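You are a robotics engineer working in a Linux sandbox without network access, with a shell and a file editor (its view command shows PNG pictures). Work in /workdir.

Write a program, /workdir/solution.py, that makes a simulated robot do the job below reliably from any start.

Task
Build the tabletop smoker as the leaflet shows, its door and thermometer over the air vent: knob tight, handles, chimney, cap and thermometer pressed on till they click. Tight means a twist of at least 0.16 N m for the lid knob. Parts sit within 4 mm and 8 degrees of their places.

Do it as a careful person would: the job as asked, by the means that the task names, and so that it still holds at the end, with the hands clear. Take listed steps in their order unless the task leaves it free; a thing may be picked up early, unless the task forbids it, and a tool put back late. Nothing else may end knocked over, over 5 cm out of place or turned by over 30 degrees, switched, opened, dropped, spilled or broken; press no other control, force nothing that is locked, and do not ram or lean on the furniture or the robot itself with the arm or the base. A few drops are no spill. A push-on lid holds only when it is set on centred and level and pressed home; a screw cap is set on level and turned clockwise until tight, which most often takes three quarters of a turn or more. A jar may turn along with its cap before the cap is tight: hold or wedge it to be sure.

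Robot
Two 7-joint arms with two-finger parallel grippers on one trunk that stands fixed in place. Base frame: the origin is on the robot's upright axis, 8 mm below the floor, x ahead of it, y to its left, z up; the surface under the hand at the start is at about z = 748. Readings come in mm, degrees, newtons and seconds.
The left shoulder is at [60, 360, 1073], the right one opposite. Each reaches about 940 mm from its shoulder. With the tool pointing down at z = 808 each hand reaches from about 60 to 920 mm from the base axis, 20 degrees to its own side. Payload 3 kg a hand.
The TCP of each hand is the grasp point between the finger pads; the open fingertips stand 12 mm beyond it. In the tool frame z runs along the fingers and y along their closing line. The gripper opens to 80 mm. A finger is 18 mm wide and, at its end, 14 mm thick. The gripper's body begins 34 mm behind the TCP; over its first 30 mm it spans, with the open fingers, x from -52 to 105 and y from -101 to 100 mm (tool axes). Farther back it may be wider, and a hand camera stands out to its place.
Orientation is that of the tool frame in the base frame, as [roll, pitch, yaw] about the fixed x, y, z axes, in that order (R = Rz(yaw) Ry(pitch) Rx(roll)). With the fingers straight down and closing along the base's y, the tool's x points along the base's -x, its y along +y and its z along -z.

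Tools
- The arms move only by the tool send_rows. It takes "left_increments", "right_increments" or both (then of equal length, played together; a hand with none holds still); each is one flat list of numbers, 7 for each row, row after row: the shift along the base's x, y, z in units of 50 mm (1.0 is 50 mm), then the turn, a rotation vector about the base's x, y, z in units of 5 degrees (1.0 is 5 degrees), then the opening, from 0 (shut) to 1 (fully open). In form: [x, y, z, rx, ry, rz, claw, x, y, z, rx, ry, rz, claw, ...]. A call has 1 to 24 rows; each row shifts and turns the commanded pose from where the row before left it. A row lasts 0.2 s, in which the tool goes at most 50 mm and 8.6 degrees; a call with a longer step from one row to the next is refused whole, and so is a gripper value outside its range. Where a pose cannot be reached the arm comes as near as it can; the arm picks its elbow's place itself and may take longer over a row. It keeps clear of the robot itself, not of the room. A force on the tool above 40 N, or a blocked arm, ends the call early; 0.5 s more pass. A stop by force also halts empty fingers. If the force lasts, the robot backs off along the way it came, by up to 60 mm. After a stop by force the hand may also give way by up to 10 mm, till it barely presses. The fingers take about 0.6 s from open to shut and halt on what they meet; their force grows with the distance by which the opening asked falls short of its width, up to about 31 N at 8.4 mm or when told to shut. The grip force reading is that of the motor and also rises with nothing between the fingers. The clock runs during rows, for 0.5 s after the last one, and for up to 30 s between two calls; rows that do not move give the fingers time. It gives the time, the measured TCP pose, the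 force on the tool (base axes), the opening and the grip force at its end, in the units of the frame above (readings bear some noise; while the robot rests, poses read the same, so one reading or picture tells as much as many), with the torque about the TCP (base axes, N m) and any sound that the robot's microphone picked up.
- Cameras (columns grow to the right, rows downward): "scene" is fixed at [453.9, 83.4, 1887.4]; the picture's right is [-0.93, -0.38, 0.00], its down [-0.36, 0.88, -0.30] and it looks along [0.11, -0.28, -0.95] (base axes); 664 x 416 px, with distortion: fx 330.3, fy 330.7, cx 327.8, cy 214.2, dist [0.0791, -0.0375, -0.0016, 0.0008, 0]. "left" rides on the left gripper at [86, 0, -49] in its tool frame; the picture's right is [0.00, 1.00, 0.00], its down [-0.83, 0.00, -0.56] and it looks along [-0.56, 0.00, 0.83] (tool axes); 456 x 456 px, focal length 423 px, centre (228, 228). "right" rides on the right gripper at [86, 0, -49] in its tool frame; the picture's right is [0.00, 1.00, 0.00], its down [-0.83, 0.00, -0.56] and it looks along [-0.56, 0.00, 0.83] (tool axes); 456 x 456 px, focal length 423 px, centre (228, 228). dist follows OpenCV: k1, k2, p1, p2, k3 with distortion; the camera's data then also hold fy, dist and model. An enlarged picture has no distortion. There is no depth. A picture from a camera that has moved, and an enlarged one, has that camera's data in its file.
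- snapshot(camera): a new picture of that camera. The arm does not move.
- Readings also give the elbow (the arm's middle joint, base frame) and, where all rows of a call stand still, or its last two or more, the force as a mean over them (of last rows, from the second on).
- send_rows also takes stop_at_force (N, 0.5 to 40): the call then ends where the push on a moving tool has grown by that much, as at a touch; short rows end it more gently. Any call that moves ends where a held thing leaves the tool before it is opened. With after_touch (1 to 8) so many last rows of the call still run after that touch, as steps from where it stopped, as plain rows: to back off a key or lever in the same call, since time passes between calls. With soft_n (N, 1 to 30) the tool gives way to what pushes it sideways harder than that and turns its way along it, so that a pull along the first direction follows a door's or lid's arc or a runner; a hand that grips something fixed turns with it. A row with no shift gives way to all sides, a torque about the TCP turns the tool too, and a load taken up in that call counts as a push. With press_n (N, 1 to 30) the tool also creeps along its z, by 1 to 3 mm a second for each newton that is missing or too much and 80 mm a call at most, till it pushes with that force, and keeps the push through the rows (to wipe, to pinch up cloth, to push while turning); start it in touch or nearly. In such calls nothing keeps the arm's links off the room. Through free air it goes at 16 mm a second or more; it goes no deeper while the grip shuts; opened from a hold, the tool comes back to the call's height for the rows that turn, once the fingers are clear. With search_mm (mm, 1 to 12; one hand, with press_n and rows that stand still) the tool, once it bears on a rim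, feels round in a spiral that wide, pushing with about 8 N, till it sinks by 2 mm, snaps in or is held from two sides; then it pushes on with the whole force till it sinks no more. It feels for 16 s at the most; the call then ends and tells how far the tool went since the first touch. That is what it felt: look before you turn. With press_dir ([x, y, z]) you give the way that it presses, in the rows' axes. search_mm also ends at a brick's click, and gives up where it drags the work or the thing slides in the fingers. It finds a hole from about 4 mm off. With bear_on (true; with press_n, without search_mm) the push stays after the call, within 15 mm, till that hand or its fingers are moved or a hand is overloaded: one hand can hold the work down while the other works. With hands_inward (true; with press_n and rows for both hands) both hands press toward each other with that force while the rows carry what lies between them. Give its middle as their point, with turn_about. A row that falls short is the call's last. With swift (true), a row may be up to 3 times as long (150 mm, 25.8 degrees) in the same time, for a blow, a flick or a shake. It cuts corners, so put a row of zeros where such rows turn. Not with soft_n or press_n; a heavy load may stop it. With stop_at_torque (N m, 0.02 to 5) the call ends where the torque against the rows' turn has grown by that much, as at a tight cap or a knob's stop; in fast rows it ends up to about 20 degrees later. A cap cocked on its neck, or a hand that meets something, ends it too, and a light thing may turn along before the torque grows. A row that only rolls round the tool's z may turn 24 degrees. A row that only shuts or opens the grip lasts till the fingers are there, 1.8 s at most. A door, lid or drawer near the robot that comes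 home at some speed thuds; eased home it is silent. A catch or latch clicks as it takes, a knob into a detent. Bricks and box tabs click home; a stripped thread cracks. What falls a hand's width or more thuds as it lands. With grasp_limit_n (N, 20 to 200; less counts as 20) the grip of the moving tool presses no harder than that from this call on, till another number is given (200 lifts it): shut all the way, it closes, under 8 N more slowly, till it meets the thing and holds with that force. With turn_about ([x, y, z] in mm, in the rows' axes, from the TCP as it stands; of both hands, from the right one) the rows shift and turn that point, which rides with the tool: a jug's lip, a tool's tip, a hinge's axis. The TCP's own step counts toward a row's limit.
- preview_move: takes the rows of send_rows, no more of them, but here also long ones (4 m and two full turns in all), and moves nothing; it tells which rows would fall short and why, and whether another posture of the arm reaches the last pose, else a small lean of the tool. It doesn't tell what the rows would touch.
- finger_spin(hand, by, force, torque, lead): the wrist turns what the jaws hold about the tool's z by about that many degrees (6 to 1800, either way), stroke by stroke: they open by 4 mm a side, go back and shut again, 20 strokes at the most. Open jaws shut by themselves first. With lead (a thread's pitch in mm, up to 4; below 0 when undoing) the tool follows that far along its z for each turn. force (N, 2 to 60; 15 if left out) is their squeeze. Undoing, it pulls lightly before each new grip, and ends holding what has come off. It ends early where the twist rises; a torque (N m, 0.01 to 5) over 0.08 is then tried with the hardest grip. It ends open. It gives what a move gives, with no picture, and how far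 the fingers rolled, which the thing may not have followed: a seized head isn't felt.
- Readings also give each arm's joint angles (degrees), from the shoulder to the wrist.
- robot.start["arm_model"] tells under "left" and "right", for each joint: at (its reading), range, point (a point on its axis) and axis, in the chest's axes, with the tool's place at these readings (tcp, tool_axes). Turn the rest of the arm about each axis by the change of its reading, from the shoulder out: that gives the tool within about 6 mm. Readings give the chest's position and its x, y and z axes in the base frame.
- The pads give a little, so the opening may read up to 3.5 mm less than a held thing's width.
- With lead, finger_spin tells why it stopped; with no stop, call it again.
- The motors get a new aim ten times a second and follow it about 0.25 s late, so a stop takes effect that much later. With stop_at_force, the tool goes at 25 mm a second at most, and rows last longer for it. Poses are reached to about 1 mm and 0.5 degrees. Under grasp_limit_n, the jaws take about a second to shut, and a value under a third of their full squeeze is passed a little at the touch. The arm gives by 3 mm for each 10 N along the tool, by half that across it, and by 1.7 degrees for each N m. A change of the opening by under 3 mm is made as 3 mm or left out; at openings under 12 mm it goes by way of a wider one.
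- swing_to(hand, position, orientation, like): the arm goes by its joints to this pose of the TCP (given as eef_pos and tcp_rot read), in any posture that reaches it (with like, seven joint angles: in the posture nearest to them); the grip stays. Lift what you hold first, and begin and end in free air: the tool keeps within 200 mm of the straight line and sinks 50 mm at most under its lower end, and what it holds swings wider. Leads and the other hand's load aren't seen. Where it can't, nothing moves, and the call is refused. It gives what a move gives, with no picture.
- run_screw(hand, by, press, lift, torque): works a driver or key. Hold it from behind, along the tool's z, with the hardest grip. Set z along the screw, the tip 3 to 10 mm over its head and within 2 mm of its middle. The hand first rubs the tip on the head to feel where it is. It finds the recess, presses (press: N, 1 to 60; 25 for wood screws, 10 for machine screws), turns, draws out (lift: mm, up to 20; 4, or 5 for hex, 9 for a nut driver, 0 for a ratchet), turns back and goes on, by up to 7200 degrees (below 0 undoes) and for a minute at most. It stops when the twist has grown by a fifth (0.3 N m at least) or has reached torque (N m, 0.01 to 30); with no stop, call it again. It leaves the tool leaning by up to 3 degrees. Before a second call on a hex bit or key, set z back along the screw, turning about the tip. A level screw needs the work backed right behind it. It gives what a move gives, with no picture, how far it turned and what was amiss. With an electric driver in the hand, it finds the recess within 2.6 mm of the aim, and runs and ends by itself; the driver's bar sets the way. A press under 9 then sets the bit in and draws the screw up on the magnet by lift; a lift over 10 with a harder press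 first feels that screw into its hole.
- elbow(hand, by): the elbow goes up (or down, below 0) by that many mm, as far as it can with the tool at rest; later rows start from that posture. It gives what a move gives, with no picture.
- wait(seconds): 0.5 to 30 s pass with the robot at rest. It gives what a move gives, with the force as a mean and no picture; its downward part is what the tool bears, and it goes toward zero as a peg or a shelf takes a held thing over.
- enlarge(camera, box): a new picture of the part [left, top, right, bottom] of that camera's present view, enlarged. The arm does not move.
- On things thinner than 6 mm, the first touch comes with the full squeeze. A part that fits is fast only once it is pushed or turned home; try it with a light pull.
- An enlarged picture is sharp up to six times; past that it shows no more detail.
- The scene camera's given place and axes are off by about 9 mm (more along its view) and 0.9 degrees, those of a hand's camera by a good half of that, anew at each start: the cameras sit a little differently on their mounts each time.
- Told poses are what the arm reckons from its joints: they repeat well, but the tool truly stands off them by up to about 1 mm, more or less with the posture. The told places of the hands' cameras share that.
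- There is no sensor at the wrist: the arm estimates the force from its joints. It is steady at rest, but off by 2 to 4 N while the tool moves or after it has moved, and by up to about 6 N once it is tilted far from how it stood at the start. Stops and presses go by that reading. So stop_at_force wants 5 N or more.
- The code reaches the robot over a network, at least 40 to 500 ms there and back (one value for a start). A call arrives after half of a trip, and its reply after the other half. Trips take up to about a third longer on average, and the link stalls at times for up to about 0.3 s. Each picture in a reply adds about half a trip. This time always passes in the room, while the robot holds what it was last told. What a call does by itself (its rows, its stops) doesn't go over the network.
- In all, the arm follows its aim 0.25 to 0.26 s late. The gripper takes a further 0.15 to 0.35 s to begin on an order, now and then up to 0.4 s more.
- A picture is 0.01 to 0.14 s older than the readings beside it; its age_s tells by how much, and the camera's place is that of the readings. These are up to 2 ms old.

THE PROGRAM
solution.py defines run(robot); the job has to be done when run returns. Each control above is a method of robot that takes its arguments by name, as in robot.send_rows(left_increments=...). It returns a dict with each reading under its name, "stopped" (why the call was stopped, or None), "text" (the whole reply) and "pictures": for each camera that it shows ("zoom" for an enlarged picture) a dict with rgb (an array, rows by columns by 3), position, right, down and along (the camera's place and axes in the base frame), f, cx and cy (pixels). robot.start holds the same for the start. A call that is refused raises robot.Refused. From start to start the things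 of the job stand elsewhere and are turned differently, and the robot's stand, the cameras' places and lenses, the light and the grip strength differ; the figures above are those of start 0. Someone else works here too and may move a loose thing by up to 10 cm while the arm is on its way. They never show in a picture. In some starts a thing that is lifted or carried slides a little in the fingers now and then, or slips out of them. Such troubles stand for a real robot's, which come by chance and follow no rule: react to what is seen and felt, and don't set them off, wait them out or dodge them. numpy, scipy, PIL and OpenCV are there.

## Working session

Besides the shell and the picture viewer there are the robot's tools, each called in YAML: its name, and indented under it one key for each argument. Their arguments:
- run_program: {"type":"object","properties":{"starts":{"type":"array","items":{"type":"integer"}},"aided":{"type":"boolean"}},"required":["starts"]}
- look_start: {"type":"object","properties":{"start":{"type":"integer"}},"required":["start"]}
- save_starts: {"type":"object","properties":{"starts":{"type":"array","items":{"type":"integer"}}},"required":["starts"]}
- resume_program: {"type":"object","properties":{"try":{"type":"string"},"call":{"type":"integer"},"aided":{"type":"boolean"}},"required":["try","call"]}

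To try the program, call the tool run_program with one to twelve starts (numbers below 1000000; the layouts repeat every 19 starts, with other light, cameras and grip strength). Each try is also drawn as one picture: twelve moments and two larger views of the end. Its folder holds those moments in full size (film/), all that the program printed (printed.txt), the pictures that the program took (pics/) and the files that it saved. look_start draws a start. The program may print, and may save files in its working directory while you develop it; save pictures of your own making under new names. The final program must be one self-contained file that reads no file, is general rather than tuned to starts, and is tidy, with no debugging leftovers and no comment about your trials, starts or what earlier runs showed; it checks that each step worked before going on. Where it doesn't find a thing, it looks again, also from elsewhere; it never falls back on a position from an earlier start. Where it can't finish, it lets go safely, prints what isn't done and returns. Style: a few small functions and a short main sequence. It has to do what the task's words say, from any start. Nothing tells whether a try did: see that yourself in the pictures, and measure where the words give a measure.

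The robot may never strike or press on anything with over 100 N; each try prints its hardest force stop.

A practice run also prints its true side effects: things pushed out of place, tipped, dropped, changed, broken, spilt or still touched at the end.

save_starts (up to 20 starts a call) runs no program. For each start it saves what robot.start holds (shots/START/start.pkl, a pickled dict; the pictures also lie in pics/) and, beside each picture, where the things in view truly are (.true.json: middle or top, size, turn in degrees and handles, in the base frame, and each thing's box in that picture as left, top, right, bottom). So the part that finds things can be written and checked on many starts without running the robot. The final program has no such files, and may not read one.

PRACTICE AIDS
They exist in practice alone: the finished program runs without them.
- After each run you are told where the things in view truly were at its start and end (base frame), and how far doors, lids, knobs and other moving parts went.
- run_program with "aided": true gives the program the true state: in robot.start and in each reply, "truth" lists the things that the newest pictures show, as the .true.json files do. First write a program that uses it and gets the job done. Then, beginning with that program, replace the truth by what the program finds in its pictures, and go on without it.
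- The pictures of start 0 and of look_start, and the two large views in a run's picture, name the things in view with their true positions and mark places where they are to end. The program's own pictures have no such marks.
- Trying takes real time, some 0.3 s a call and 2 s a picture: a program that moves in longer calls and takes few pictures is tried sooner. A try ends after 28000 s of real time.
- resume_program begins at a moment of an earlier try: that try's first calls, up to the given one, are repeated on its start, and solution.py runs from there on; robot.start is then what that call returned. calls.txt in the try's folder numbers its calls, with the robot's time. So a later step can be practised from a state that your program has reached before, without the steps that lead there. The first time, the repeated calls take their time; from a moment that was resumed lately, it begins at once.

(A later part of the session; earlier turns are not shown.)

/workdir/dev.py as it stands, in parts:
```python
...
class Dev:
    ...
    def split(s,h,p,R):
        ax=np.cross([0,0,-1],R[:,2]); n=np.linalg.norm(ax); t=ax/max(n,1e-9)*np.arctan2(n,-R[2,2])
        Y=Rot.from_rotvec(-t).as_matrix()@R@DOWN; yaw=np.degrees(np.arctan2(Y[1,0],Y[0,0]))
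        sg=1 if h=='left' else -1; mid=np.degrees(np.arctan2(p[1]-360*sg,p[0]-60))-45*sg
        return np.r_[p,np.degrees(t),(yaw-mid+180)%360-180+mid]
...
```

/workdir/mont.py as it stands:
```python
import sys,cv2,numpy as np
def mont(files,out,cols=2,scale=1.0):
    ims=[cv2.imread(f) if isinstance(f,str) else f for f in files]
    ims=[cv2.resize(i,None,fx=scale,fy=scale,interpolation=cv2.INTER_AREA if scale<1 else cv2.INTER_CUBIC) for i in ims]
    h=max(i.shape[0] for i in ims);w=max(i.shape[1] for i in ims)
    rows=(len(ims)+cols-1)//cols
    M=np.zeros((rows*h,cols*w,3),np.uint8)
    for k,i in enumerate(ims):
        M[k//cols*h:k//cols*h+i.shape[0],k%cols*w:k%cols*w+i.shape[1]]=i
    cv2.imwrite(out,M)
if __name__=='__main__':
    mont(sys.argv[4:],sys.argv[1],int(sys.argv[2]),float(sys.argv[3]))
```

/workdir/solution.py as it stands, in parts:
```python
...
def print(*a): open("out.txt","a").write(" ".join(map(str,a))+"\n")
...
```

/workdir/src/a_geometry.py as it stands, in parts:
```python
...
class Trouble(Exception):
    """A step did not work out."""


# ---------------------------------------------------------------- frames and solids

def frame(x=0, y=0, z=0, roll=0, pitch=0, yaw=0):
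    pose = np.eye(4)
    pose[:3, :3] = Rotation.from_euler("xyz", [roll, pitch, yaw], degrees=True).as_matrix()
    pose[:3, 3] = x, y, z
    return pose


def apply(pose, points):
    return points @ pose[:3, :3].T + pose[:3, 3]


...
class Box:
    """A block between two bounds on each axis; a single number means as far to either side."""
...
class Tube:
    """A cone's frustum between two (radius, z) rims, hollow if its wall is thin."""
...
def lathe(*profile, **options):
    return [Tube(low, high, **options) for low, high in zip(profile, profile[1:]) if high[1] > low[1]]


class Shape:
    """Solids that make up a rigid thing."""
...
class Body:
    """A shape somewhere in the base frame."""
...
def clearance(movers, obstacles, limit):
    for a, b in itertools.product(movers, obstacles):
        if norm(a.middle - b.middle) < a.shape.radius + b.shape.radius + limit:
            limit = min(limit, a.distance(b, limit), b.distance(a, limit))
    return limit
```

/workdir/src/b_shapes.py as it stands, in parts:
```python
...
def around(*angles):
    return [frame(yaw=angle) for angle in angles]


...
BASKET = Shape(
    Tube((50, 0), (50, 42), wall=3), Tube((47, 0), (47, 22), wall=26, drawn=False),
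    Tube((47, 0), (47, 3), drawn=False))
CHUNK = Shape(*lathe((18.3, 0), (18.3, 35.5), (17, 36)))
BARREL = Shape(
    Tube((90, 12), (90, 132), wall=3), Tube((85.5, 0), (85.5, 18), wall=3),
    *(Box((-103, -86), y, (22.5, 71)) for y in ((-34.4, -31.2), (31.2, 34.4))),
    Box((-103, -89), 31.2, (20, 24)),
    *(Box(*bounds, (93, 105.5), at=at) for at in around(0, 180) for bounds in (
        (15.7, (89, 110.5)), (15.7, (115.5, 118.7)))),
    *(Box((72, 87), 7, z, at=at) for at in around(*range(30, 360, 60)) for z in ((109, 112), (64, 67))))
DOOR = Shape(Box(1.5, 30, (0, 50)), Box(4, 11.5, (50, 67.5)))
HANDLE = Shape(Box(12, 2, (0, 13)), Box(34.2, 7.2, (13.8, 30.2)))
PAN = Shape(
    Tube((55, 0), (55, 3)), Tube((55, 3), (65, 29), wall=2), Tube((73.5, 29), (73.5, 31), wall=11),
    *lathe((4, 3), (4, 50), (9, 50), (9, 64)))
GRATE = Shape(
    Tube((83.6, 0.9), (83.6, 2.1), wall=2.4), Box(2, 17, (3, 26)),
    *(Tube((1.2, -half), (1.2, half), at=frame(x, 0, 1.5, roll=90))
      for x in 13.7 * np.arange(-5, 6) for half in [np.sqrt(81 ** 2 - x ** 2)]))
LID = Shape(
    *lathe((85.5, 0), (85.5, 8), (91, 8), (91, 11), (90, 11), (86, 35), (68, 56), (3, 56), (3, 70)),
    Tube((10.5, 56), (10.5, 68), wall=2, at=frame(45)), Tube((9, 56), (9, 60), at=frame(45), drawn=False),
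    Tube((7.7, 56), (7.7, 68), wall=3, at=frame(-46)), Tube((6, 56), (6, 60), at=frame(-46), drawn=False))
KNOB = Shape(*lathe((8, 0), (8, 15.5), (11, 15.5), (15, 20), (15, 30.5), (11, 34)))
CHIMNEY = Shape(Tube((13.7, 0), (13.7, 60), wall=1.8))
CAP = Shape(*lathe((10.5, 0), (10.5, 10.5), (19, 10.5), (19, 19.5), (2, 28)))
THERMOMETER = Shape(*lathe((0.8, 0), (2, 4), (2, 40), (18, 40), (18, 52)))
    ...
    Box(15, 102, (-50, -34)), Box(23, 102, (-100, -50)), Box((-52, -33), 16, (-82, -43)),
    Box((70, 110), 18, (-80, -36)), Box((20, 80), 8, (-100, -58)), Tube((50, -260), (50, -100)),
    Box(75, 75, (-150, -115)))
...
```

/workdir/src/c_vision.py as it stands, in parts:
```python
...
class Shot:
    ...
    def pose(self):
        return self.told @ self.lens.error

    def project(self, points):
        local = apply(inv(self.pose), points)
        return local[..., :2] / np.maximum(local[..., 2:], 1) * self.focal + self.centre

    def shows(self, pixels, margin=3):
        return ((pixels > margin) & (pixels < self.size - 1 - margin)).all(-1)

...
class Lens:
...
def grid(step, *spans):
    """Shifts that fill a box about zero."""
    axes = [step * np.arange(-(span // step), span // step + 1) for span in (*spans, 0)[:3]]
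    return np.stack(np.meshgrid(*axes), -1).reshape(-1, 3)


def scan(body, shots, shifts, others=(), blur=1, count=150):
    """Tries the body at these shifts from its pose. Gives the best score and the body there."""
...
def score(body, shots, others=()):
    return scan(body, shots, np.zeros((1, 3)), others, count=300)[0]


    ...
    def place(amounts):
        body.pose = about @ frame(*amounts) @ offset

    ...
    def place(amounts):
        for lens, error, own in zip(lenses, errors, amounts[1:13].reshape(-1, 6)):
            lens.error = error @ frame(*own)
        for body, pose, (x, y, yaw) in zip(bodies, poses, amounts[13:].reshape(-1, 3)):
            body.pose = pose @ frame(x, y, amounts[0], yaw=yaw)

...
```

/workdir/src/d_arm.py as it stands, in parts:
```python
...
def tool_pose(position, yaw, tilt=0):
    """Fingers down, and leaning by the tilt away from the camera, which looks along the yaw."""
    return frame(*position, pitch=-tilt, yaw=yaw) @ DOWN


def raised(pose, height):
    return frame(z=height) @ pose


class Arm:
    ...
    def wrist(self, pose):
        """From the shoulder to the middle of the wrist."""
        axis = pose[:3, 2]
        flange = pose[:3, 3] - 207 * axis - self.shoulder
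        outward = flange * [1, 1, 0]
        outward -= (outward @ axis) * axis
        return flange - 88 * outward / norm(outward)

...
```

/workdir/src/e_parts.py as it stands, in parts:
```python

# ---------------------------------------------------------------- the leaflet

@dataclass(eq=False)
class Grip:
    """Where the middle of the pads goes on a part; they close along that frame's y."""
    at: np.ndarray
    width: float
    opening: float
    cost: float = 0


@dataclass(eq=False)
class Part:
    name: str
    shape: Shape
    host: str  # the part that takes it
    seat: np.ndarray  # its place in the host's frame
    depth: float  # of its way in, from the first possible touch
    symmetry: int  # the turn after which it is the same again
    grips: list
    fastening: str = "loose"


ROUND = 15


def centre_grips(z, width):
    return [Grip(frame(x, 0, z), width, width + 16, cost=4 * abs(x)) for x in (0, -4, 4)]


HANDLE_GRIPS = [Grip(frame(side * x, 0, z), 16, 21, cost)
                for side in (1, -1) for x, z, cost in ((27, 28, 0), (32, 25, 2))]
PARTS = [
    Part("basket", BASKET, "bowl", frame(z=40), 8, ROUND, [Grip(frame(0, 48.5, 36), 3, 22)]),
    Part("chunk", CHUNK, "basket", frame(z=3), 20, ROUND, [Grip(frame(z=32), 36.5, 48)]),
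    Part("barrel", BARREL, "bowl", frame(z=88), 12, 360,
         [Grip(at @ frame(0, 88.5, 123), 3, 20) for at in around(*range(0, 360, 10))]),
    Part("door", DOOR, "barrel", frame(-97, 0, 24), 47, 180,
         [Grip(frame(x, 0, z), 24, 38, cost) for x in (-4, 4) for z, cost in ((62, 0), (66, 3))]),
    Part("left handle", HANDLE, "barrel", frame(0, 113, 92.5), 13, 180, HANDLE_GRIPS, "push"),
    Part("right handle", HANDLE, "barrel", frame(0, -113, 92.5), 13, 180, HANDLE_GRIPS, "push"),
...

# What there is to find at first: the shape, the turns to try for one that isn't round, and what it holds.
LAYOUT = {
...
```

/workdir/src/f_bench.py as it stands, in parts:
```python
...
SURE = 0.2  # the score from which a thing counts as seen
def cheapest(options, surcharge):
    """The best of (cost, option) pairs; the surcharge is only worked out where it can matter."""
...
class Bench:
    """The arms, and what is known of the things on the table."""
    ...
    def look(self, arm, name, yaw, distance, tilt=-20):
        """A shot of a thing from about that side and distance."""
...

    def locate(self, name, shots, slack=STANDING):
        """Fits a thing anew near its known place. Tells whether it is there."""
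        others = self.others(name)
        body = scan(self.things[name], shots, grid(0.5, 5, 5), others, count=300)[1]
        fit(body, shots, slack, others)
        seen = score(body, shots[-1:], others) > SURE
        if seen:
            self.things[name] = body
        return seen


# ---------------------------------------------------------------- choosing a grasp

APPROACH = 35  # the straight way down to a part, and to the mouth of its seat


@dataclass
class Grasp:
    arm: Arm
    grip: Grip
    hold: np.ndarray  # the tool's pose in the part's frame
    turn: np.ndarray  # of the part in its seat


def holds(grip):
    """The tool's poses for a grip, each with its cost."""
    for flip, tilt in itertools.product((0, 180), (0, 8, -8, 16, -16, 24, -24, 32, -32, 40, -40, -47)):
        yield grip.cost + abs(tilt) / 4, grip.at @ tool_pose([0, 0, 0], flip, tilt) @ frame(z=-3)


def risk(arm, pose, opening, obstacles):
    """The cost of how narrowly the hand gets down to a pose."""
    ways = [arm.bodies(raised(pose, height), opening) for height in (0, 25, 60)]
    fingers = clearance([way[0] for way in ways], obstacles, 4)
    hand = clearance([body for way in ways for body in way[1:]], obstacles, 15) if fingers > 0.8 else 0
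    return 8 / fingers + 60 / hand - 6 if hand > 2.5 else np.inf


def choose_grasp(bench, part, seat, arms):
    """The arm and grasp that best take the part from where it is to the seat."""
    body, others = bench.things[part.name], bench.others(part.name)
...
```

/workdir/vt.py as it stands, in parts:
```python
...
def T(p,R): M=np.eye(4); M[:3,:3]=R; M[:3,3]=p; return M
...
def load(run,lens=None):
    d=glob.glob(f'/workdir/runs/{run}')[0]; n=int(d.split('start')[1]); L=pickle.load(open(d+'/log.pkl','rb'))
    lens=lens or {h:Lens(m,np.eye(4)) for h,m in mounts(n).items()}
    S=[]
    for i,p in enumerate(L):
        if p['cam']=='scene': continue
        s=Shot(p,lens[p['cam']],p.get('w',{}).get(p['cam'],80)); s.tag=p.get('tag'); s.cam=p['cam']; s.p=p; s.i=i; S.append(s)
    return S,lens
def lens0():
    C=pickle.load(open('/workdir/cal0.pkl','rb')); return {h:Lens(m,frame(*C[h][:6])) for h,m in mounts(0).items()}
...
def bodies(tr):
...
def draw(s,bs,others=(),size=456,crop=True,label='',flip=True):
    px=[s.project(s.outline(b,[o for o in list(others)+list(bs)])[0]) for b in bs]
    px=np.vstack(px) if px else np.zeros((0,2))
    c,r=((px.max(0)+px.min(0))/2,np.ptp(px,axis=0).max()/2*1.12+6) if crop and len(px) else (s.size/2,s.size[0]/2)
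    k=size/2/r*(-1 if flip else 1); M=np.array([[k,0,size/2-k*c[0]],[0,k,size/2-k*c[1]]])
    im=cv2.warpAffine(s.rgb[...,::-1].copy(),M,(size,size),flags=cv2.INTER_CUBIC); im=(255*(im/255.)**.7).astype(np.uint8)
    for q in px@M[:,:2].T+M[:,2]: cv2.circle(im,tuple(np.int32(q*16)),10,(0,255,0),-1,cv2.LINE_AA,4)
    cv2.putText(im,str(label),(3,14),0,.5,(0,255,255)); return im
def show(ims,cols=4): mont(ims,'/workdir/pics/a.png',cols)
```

View /workdir/pics/a.png

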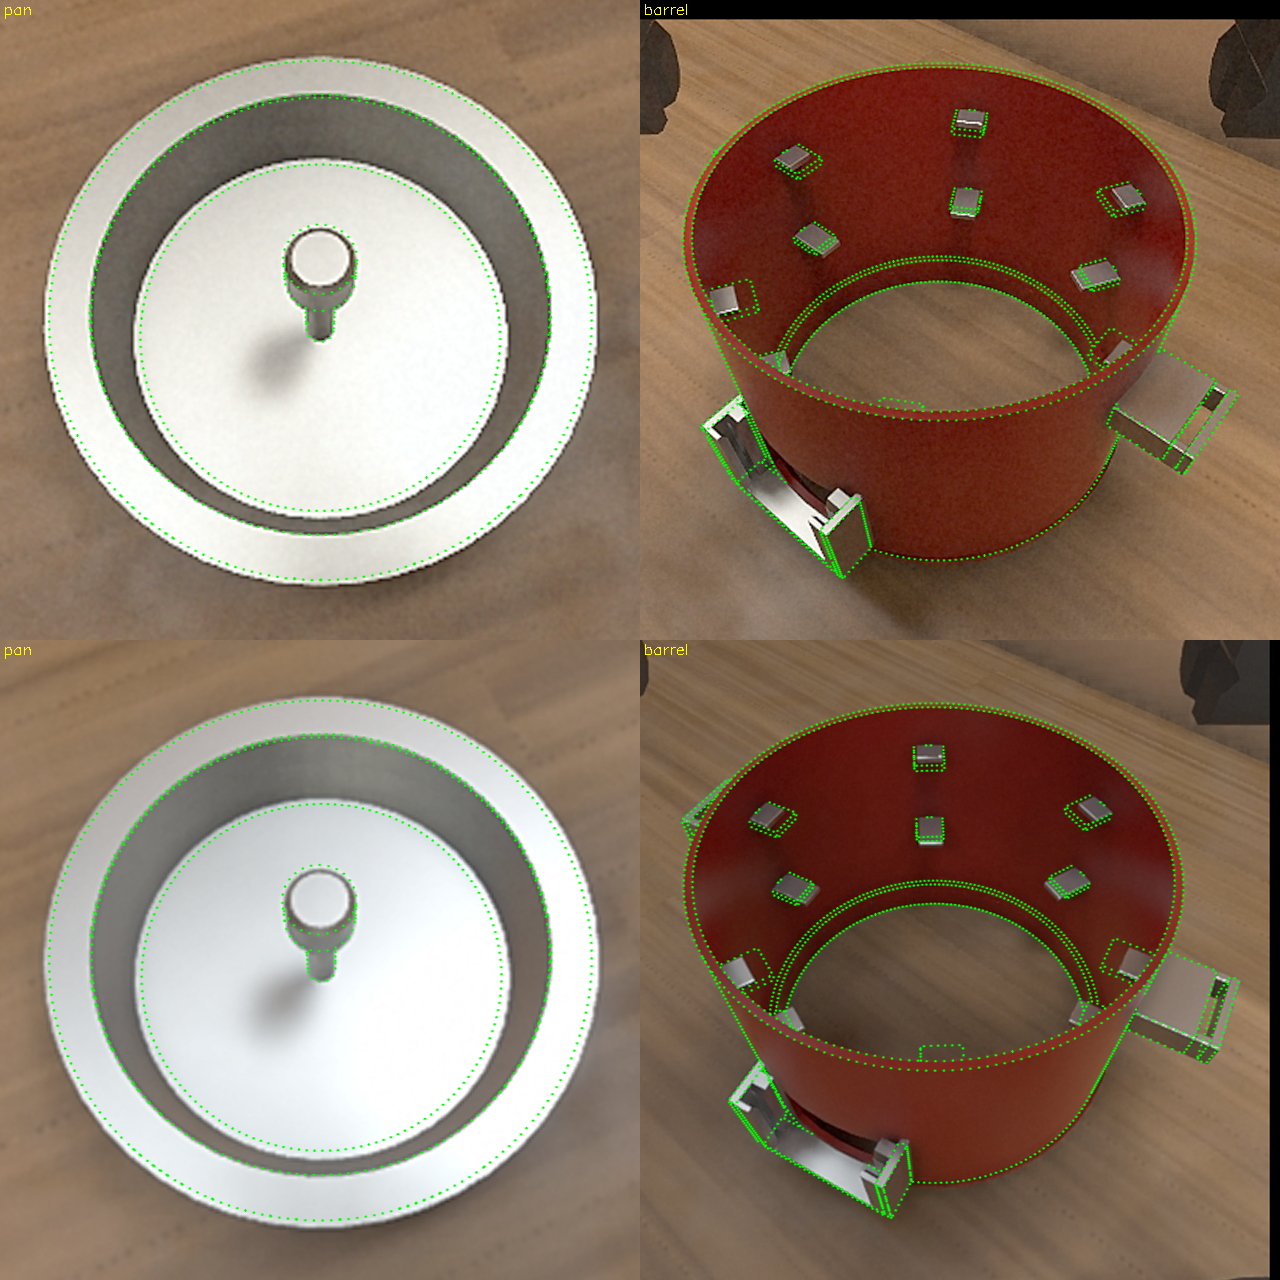

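```bash
cd /workdir && python3 - <<'E'
import re
def sub(f,a,b):
    s=open(f).read(); assert s.count(a)==1,(f,a,s.count(a)); open(f,'w').write(s.replace(a,b))
f='src/b_shapes.py'
sub(f,"*(Box((72, 87), 7, z, at=at) for at in around(*range(30, 360, 60)) for z in ((109, 112), (64, 67))))",
 "*(Box((inner, 87), 6, (z - 3, z), at=at) for at in around(*range(30, 360, 60)) for inner, z in ((78, 112), (68, 68))))")
sub(f,"Tube((55, 0), (55, 3)), Tube((55, 3), (65, 29), wall=2), Tube((73.5, 29), (73.5, 31), wall=11),\n    *lathe((4, 3), (4, 50), (9, 50), (9, 64)))",
 "Tube((57, 0), (57, 3)), Tube((59, 3), (65, 29), wall=2, drawn=False), Tube((75, 30), (75, 31), wall=12),\n    *lathe((4, 3), (4, 50), (9, 50), (9, 63)))")
f='src/e_parts.py'
s=open(f).read(); i=s.index('# What there is to find')
open(f,'w').write('''

# ---------------------------------------------------------------- the leaflet

@dataclass(eq=False)
class Grip:
    """Where the middle of the pads goes on a part; they close along that frame's y."""
    at: np.ndarray
    width: float
    opening: float  # to take it
    release: float  # to let go of it
    cost: float = 0


@dataclass(eq=False)
class Part:
    name: str
    shape: Shape
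    host: str  # the part that takes it
    seat: np.ndarray  # its place in the host's frame
    depth: float  # of its way in, from the seat's mouth
    symmetry: int  # the turn after which it is the same again
    grips: list
    fastening: str = "loose"


ROUND = 15


def centre_grips(z, width):
    return [Grip(frame(x, 0, z), width, width + 16, width + 12, cost=4 * abs(x)) for x in (0, -4, 4)]


HANDLE_GRIPS = [Grip(frame(side * x, 0, z), 16, 28, 20, cost)
                for side in (1, -1) for x, z, cost in ((27, 27, 0), (31, 26, 2))]
PARTS = [
    Part("basket", BASKET, "bowl", frame(z=40), 8, ROUND, [Grip(frame(0, 48.5, 36), 3, 22, 18)]),
    Part("chunk", CHUNK, "basket", frame(z=3), 20, ROUND, [Grip(frame(z=32), 36.5, 52, 44)]),
    Part("barrel", BARREL, "bowl", frame(z=88), 12, 360,
         [Grip(at @ frame(0, 88.5, 123), 3, 20, 18) for at in around(*range(0, 360, 10))]),
    Part("door", DOOR, "barrel", frame(-97, 0, 24), 47, 180,
         [Grip(frame(x, 0, z), 24, 38, 32, cost) for x in (-5, 5) for z, cost in ((62, 0), (66, 3))]),
    Part("left handle", HANDLE, "barrel", frame(0, 113, 92.5), 13, 180, HANDLE_GRIPS, "push"),
    Part("right handle", HANDLE, "barrel", frame(0, -113, 92.5), 13, 180, HANDLE_GRIPS, "push"),
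    Part("pan", PAN, "barrel", frame(z=39), 45, ROUND,
         [Grip(frame(z=z), 18, 36, 30, cost) for z, cost in ((61, 0), (65, 5))]),
    Part("grate", GRATE, "barrel", frame(z=112), 20, 180,
         [Grip(frame(z=18, yaw=90), 4, 22, 18), Grip(frame(z=19), 34, 48, 44, cost=6)]),
    Part("lid", LID, "barrel", frame(z=124), 8, 360,
         [Grip(at @ frame(z=67.5), 6, 22, 18) for at in around(*range(0, 180, 15))]),
    Part("knob", KNOB, "lid", frame(z=56), 14, ROUND, centre_grips(25, 30), "screw"),
    Part("chimney", CHIMNEY, "lid", frame(45, 0, 56), 12, ROUND, centre_grips(49, 27.5), "press"),
    Part("cap", CAP, "chimney", frame(z=50), 10, ROUND, centre_grips(18, 38), "press"),
    Part("thermometer", THERMOMETER, "lid", frame(-46, 0, 28), 40, ROUND, centre_grips(48, 36), "press")]

'''+s[i:])
f='src/f_bench.py'
s=open(f).read(); i=s.index('    def locate(self')
s=s[:i]+'''    def locate(self, name, shots, slack=STANDING):
        """Fits a thing anew near its known place."""
        others = self.others(name)
        body = scan(self.things[name], shots, grid(0.5, 5, 5), others, count=300)[1]
        fit(body, shots, slack, others)
        if score(body, shots[-1:], others) < SURE:
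            raise Missing(name)
        self.things[name] = body

    def inspect(self, arm, name, yaw, slack=STANDING):
        shot = self.look(arm, name, yaw, 130 + 1.3 * self.things[name].shape.radius)
        self.locate(name, [shot], slack)
        return shot

    def seat(self, part):
        return self.things[part.host].pose @ part.seat


# ---------------------------------------------------------------- choosing a grasp

BACK = frame(z=-35)  # from a grasp to where the open fingers are clear of the part


@dataclass
class Grasp:
    arm: Arm
    grip: Grip
    hold: np.ndarray  # the tool's pose in the part's frame
    turn: np.ndarray  # of the part in its seat


def holds(grip):
    """The tool's poses for a grip, each with its cost."""
    for flip, tilt in itertools.product((0, 180), (0, 8, -8, 16, -16, 24, -24, 32, -32, 40, -40, 47, -47)):
        yield grip.cost + abs(tilt) / 4, grip.at @ tool_pose([0, 0, 0], flip, tilt) @ frame(z=-3)


def risk(arm, pose, opening, width, body, obstacles):
    """The cost of how narrowly the hand gets to a body with open fingers, and up with shut ones."""
    empty = [arm.bodies(pose @ frame(z=-back), opening) for back in (0, 12, 35)]
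    full = [arm.bodies(raised(pose, height), width) for height in (12, 30, 60)]
    fingers, hand = 4, 15
    for ways, near in ((empty, obstacles + [body]), (full, obstacles)):
        fingers = clearance([way[0] for way in ways], obstacles, fingers)
        hand = clearance([body for way in ways for body in way[1:]], near, hand) if fingers > 0.8 else 0
        if hand < 2.5 or clearance([empty[0][0]], [body], 1) < 0.8:
            return np.inf
    return 8 / fingers + 60 / hand - 6


def choose_grasp(bench, part):
    """The arm and grasp that best take the part from where it is to its seat."""
    others, options = bench.others(part.name), []

    def ends(arm, hold, pose, opening, width, lift):
        for turn in around(*range(0, 360, part.symmetry)):
            tool = pose @ turn @ hold
            strain = max(arm.strain(tool), arm.strain(raised(tool, lift)))
            if strain < np.inf:
                yield strain, turn, functools.cache(
                    functools.partial(risk, arm, tool, opening, width, Body(part.shape, pose), others))

    for arm, grip in itertools.product(bench.arms, part.grips):
        for cost, hold in holds(grip):
            takes = ends(arm, hold, bench.things[part.name].pose, grip.opening, grip.width, 35)
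            puts = ends(arm, hold, bench.seat(part), grip.release, grip.width, part.depth + 15)
            options += [(cost + take[0] + put[0], (arm, grip, hold, take, put))
                        for take, put in itertools.product(takes, puts)]
    choice = cheapest(options, lambda option: option[3][2]() + option[4][2]())
    if choice is None:
        raise Trouble(f"no hand can bring the {part.name} to its seat")
    arm, grip, hold, take, put = choice
    return Grasp(arm, grip, take[1] @ hold, put[1] @ inv(take[1]))
'''
open(f,'w').write(s)
sub('src/a_geometry.py','''    """A step did not work out."""
''','''    """A step did not work out."""


class Missing(Trouble):
    def __init__(self, name):
        super().__init__(f"the {name} is not where it was expected")
        self.name = name
''')
E
cat > ed.py <<'E'
def sub(f,a,b):
    import glob
    f=glob.glob(f'/workdir/src/{f}*')[0] if len(f)==1 else f
    s=open(f).read(); assert s.count(a)==1,(f,a,s.count(a)); open(f,'w').write(s.replace(a,b))
def redef(f,head,new):
    """replace the def/class starting with head (incl. indentation) by new text"""
    import glob,re
    f=glob.glob(f'/workdir/src/{f}*')[0] if len(f)==1 else f
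    L=open(f).read().split('\n'); I=[i for i,l in enumerate(L) if l.lstrip().startswith(head)]; assert len(I)==1,(head,I)
    i=I[0]; ind=len(L[i])-len(L[i].lstrip()); j=i+1
    while j<len(L) and (not L[j].strip() or len(L[j])-len(L[j].lstrip())>ind): j+=1
    k=j
    while not L[j-1].strip(): j-=1
    open(f,'w').write('\n'.join(L[:i]+(new.strip('\n').split('\n')+L[j:] if new else L[k:])))
E
cat > t4.py <<'E'
from vt import *
import json
from multiprocessing import Pool
class R: pass
def one(n):
    r=R(); r.start=pickle.load(open(f'shots/{n}/start.pkl','rb')); b=Bench(r)
    W=bodies([t for c in('scene','left','right') for t in json.load(open(f'shots/{n}/pics/000_{c}.true.json'))['things']])
    W['left handle']=W.pop('handle'); W['right handle']=W.pop('handle2'); b.things=W; b.table=W['bowl'].pose[2,3]; out=f'{n}: '; t=time.time()
    for p in PARTS:
        seat=W[p.host].pose@p.seat
        if p.name in W and (len(sys.argv)<2 or p.name.split()[-1] in sys.argv):
            try:
                g=choose_grasp(b,p)
                a,c=W[p.name].pose@g.hold,seat@g.turn@g.hold; o=b.others(p.name)
                k=risk(g.arm,a,g.grip.opening,g.grip.width,W[p.name],o),risk(g.arm,c,g.grip.release,g.grip.width,Body(p.shape,seat),o)
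                out+=f"{p.name[:4]}:{g.arm.name[0]}{-np.degrees(np.arcsin(a[2,0])):.0f}"+(f"({k[0]:.0f},{k[1]:.0f})" if max(k)>4 else '')+('*' if g.grip.cost else '')+' '
            except Trouble: out+=f'{p.name}:NONE '
        W[p.name]=Body(p.shape,seat)
    return out+f'{time.time()-t:.0f}s'
with Pool(2) as p:
    for o in p.imap(one,range(19)): print(o,flush=True)
E
export OMP_NUM_THREADS=1 OPENBLAS_NUM_THREADS=1; python3 t4.py
```

```text
0: bask:r0 chun:r0 barr:r0 door:l16(0,5) left:r-16(0,7)* righ:r-16(0,7)* pan:r0* grat:r8 lid:r0 chim:r0 cap:r0 ther:r0 30s
1: bask:l0 chun:l0 barr:l0 door:r16(0,5) left:r24(1,5)* righ:r24(2,5)* pan:r0* grat:l0 lid:r8 knob:r8 chim:l8 cap:l8 ther:r0 32s
2: bask:l0 chun:l0 barr:l0 door:r16(0,5) left:r24(0,5)* righ:r-24(0,6)* pan:r0* grat:l0 lid:r8 knob:r-47 chim:l8 cap:l16 ther:r0 31s
3: bask:l0 chun:l0 barr:l0 door:r16(0,5) left handle:NONE right handle:NONE pan:r-8(0,5)* grat:l0 lid:r8 knob:r16 chim:l8 cap:l8 ther:r0 29s
4: bask:l0 chun:l0 barr:l0 door:r16(0,5) left:r24(7,5)* right handle:NONE pan:r-8(0,5)* grat:l0 lid:r16 chim:l16 cap:l16 ther:r0 31s
5: bask:l0 chun:l0 barr:l0 door:r16(0,5) left:r24(1,5)* righ:r-24(0,6)* pan:r-8(0,5)* grat:l0 lid:r16 knob:r16 chim:l0 cap:l0 ther:l0 33s
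6: bask:r0 chun:r0 barr:l0 door:r16(0,5) left:r24(0,5)* righ:r-24(0,6)* pan:r0* grat:l0 lid:r0 knob:r0 chim:r16 cap:r16 ther:r8 25s
7: bask:l0 chun:r0 barr:l0 door:r16(0,5) left:r24(9,5)* righ:r24(4,5)* pan:r0* grat:r8 lid:r0 knob:r0 chim:r16 cap:r16 ther:r0 21s
8: bask:r0 chun:r0 barr:r24 door:l16(0,5) left:r24(1,5)* righ:r-16(0,7)* pan:r0* grat:r-32* lid:r0 knob:r0 chim:r0 cap:r0 ther:r8 29s
9: bask:l0 chun:l0 barr:l0 door:r16(0,5) left:r24(9,5)* righ:r-24(0,6)* pan:r-8(0,5)* grat:l0 lid:r16 knob:r16 chim:l0 cap:l0 ther:l0 30s
10: bask:l0 chun:l0 barr:l0 door:r16(0,5) left:r-24(0,6)* righ:r24(0,5)* pan:r-8(0,5)* grat:l0 lid:r16 knob:r16 chim:l8 cap:l16 ther:l0 29s
11: bask:r0 chun:r0 barr:l24 door:l16(0,5) left:r-24(0,6)* righ:r-16(0,7)* pan:r0* grat:l16* lid:r0 knob:l24 chim:r0 cap:r0 ther:r0 28s
12: bask:l0 chun:r0 barr:l0 door:r16(0,5) left handle:NONE right handle:NONE pan:r0* grat:l0 lid:r8 knob:r8 chim:l8 cap:l8 ther:r0 24s
13: bask:r0 chun:r0 barr:r0 door:r16(0,5) left:r-16(3,7)* righ:r-16(0,7)* pan:r0* grat:r8 lid:r0 knob:r0 chim:r0 cap:r0 ther:r0 25s
14: bask:r0 chun:r0 barr:r0 door:r-24 left:r-16(0,7)* righ:r-16(0,7)* pan:r0* grat:r16 lid:r0 knob:r0 chim:r0 cap:r0 ther:r0 28s
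15: bask:r0 chun:r0 barr:l0 door:l16(0,5) left handle:NONE righ:r24(1,5)* pan:r0* grat:l16* lid:r8 knob:r8 chim:r24 cap:r24 ther:r8 33s
16: bask:l0 chun:l0 barr:l0 door:r16(0,5) left handle:NONE righ:r24(0,5)* pan:r-8(0,5)* grat:l0 lid:r16 knob:r24 chim:l16 cap:l16 ther:r8 33s
17: bask:l0 chun:l0 barr:l0 door:r16(0,5) left:r24(0,5)* righ:r24(0,5)* pan:r-8(0,5)* grat:l0 lid:r16 knob:r16 chim:l16 cap:l16 ther:l0 30s
18: bask:l0 chun:l0 barr:l0 door:r16(0,5) left:r24(1,5)* righ:r-24(0,6)* pan:r0* grat:l0 lid:r8 knob:r8 chim:l16 cap:l16 ther:r0 27s
```

```bash
cd /workdir && cat > t5.py <<'E'
from vt import *
import json
class R: pass
for n in (3,4,12,15,16):
    r=R(); r.start=pickle.load(open(f'shots/{n}/start.pkl','rb')); b=Bench(r)
    W=bodies([t for c in('scene','left','right') for t in json.load(open(f'shots/{n}/pics/000_{c}.true.json'))['things']])
    arm=b.arms[1]
    for h in('handle','handle2'):
        for z,tilt in((26,24),(29,24),(26,32),(26,47)):
            pose=W[h].pose@frame(-31,0,z)@tool_pose([0,0,0],0,tilt)@frame(z=-3)
            c=sorted((round(clearance([m],[o],30),1),k,i) for k,o in W.items() if k!=h for i,m in enumerate(arm.bodies(pose,28)))
            print(n,h,z,tilt,round(norm(arm.wrist(pose))),[(float(a),k,i) for a,k,i in c[:2]],apply(inv(W[h].pose),W[c[0][1]].pose[:3,3]).round())
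E
python3 t5.py
```

```text
3 handle 26 24 681 [(-4.7, 'pan', 1), (14.7, 'handle2', 0)] [-205.    2.   -7.]
3 handle 29 24 680 [(-2.3, 'pan', 1), (14.7, 'handle2', 0)] [-205.    2.   -7.]
3 handle 26 32 668 [(-15.4, 'pan', 1), (14.7, 'handle2', 0)] [-205.    2.   -7.]
3 handle 26 47 655 [(-9.6, 'pan', 1), (10.7, 'pan', 2)] [-205.    2.   -7.]
3 handle2 26 24 711 [(-5.2, 'pan', 1), (14.7, 'handle', 0)] [-205.   52.   -7.]
3 handle2 29 24 711 [(-2.5, 'pan', 1), (14.7, 'handle', 0)] [-205.   52.   -7.]
3 handle2 26 32 699 [(-10.8, 'pan', 1), (14.7, 'handle', 0)] [-205.   52.   -7.]
3 handle2 26 47 686 [(-3.8, 'pan', 1), (6.0, 'pan', 2)] [-205.   52.   -7.]
4 handle 26 24 638 [(5.7, 'lid', 1), (14.3, 'handle2', 0)] [ -8. 151.  -7.]
4 handle 29 24 637 [(8.4, 'lid', 1), (14.3, 'handle2', 0)] [ -8. 151.  -7.]
4 handle 26 32 625 [(3.8, 'lid', 1), (14.3, 'handle2', 0)] [ -8. 151.  -7.]
4 handle 26 47 614 [(1.8, 'lid', 1), (14.3, 'handle2', 0)] [ -8. 151.  -7.]
4 handle2 26 24 658 [(-4.7, 'pan', 1), (14.3, 'handle', 0)] [-163.  -69.   -7.]
4 handle2 29 24 657 [(-3.1, 'pan', 1), (14.3, 'handle', 0)] [-163.  -69.   -7.]
4 handle2 26 32 645 [(-16.1, 'pan', 1), (14.3, 'handle', 0)] [-163.  -69.   -7.]
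4 handle2 26 47 633 [(-7.6, 'pan', 1), (14.3, 'handle', 0)] [-163.  -69.   -7.]
12 handle 26 24 670 [(-4.7, 'pan', 1), (14.9, 'handle2', 0)] [-205.   53.   -7.]
12 handle 29 24 669 [(-3.0, 'pan', 1), (15.0, 'handle2', 0)] [-205.   53.   -7.]
12 handle 26 32 657 [(-10.2, 'pan', 1), (14.9, 'handle2', 0)] [-205.   53.   -7.]
12 handle 26 47 644 [(-3.6, 'pan', 1), (-3.0, 'pan', 2)] [-205.   53.   -7.]
12 handle2 26 24 695 [(-0.4, 'knob', 1), (15.0, 'handle', 0)] [-116.  -21.   -7.]
12 handle2 29 24 694 [(2.0, 'knob', 1), (15.0, 'handle', 0)] [-116.  -21.   -7.]
12 handle2 26 32 682 [(-8.2, 'knob', 1), (15.0, 'handle', 0)] [-116.  -21.   -7.]
12 handle2 26 47 669 [(-5.0, 'knob', 1), (8.2, 'pan', 2)] [-116.  -21.   -7.]
15 handle 26 24 491 [(4.7, 'lid', 1), (10.9, 'pan', 1)] [-63. 149.  -7.]
15 handle 29 24 491 [(7.7, 'lid', 1), (12.1, 'pan', 1)] [-63. 149.  -7.]
15 handle 26 32 480 [(0.4, 'lid', 1), (2.6, 'pan', 1)] [-63. 149.  -7.]
15 handle 26 47 475 [(-11.0, 'pan', 2), (-8.7, 'lid', 1)] [-237.  -18.   -7.]
15 handle2 26 24 479 [(11.6, 'pan', 1), (12.7, 'rest', 0)] [-237.   31.   -7.]
15 handle2 29 24 478 [(12.7, 'pan', 1), (14.3, 'handle', 0)] [-237.   31.   -7.]
15 handle2 26 32 468 [(3.2, 'pan', 1), (12.7, 'rest', 0)] [-237.   31.   -7.]
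15 handle2 26 47 464 [(5.3, 'pan', 2), (11.3, 'pan', 1)] [-237.   31.   -7.]
16 handle 26 24 605 [(-5.3, 'pan', 1), (15.0, 'handle2', 0)] [-187.   55.   -7.]
16 handle 29 24 604 [(-2.6, 'pan', 1), (15.0, 'handle2', 0)] [-187.   55.   -7.]
16 handle 26 32 593 [(-15.4, 'pan', 1), (15.0, 'handle2', 0)] [-187.   55.   -7.]
16 handle 26 47 581 [(-7.2, 'pan', 1), (4.9, 'pan', 2)] [-187.   55.   -7.]
16 handle2 26 24 636 [(15.0, 'handle', 0), (19.6, 'pan', 1)] [ 0. 50.  0.]
16 handle2 29 24 636 [(15.0, 'handle', 0), (20.1, 'pan', 1)] [ 0. 50.  0.]
16 handle2 26 32 624 [(15.0, 'handle', 0), (16.5, 'pan', 1)] [ 0. 50.  0.]
16 handle2 26 47 612 [(15.0, 'handle', 0), (15.5, 'pan', 2)] [ 0. 50.  0.]
```

```bash
cd /workdir && cat > t6.py <<'E'
from vt import *
ims=[]
cube=Shape(Box(10,10,10,at=frame(91.6,0,-57.3,pitch=-34)))
sel=[]
for r,I in(('010_start0',[10]),('006_start0',range(40)),('011_start0',range(11))):
    A,l=load(r,lens0())
    for s in A:
        o='right' if s.cam=='left' else 'left'; P=T(*s.p['tools'][o]); b=Body(cube,P)
        if s.i in I and s.shows(s.project(b.middle),20) and apply(inv(s.pose),b.middle)[2]>50: sel.append((s,P))
print(len(sel))
for s,P in sel[:6]:
    b=Body(cube,P); big=Body(Shape(*cube.solids,*[Box(.1,.1,.1,at=frame(90+a,c,-57+d)) for a in(-25,25) for c in(-25,25) for d in(-25,25)]),P)
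    ims.append(draw(s,[big],size=400,label=s.i))
show(ims,3)
E
python3 t6.py
```

```text
14
```

View /workdir/pics/a.png

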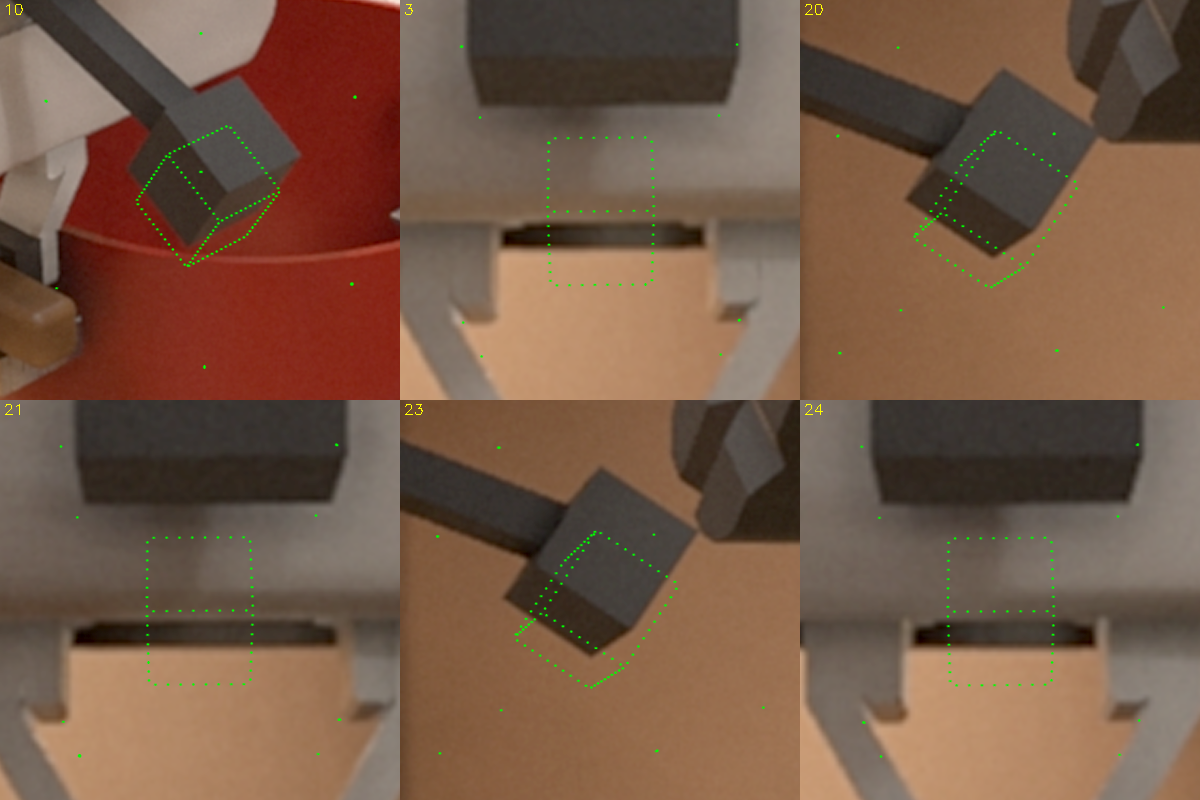

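```bash
cd /workdir && python3 - <<'E'
from ed import *
sub('b',"Box((70, 110), 18, (-80, -36)), Box((20, 80), 8, (-100, -58))","Box(12, 12, (-36, 0), at=frame(86, 0, -49, pitch=-34)), Box((20, 85), 6, (-100, -60))")
sub('e',"((27, 27, 0), (31, 26, 2))","((27, 27, 0), (31, 26, 1), (30, 29.5, 4))")
sub('f',"(0, 8, -8, 16, -16, 24, -24, 32, -32, 40, -40, 47, -47)","range(-48, 49, 6)")
E
export OMP_NUM_THREADS=1 OPENBLAS_NUM_THREADS=1; python3 t4.py handle knob door
```

```text
0: door:r-24 left:r6(0,5)* righ:r6(0,5)* 10s
1: door:r18(0,5) left:r24(0,5)* righ:r6(0,5)* knob:r12 12s
2: door:r18(0,5) left:r24(0,5)* righ:r6(0,5)* knob:r-48 12s
3: door:r18(0,5) left:r18(0,7)* righ:r24(6,5)* knob:r12 7s
4: door:r18(0,5) left:r12(0,6)* righ:r18(0,7)* 9s
5: door:r18(0,5) left:r24(0,5)* righ:r24(1,5)* knob:r18 11s
6: door:r18(0,5) left:r24(0,5)* righ:r18(0,7)* knob:r0 8s
7: door:r18(0,5) left:r18(1,6)* righ:r24(0,5)* knob:r0 8s
8: door:l18(0,5) left:r6(0,5)* righ:r6(0,5)* knob:r0 16s
9: door:r18(0,5) left:r18(4,7)* righ:r18(0,7)* knob:r18 11s
10: door:r18(0,5) left:r18(0,7)* righ:r24(0,5)* knob:r12 11s
11: door:r-24 left:r6(0,5)* righ:r6(0,5)* knob:l18 16s
12: door:r18(0,5) left:r18(0,7)* righ:r24(3,5)* knob:r6 8s
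13: door:r-24 left:r6(0,5)* righ:r6(0,5)* knob:r0 13s
14: door:r-24 left:r6(0,5)* righ:r6(0,5)* knob:r0 17s
15: door:l18(0,5) left:r30(8,7)* righ:r6(0,5)* knob:r12 14s
16: door:r18(0,5) left:r18(0,7)* righ:r6(0,5)* knob:r24 11s
17: door:r18(0,5) left:r24(0,5)* righ:r24(0,5)* knob:r18 10s
18: door:r18(0,5) left:r24(1,5)* righ:r18(0,7)* knob:r12 9s
```

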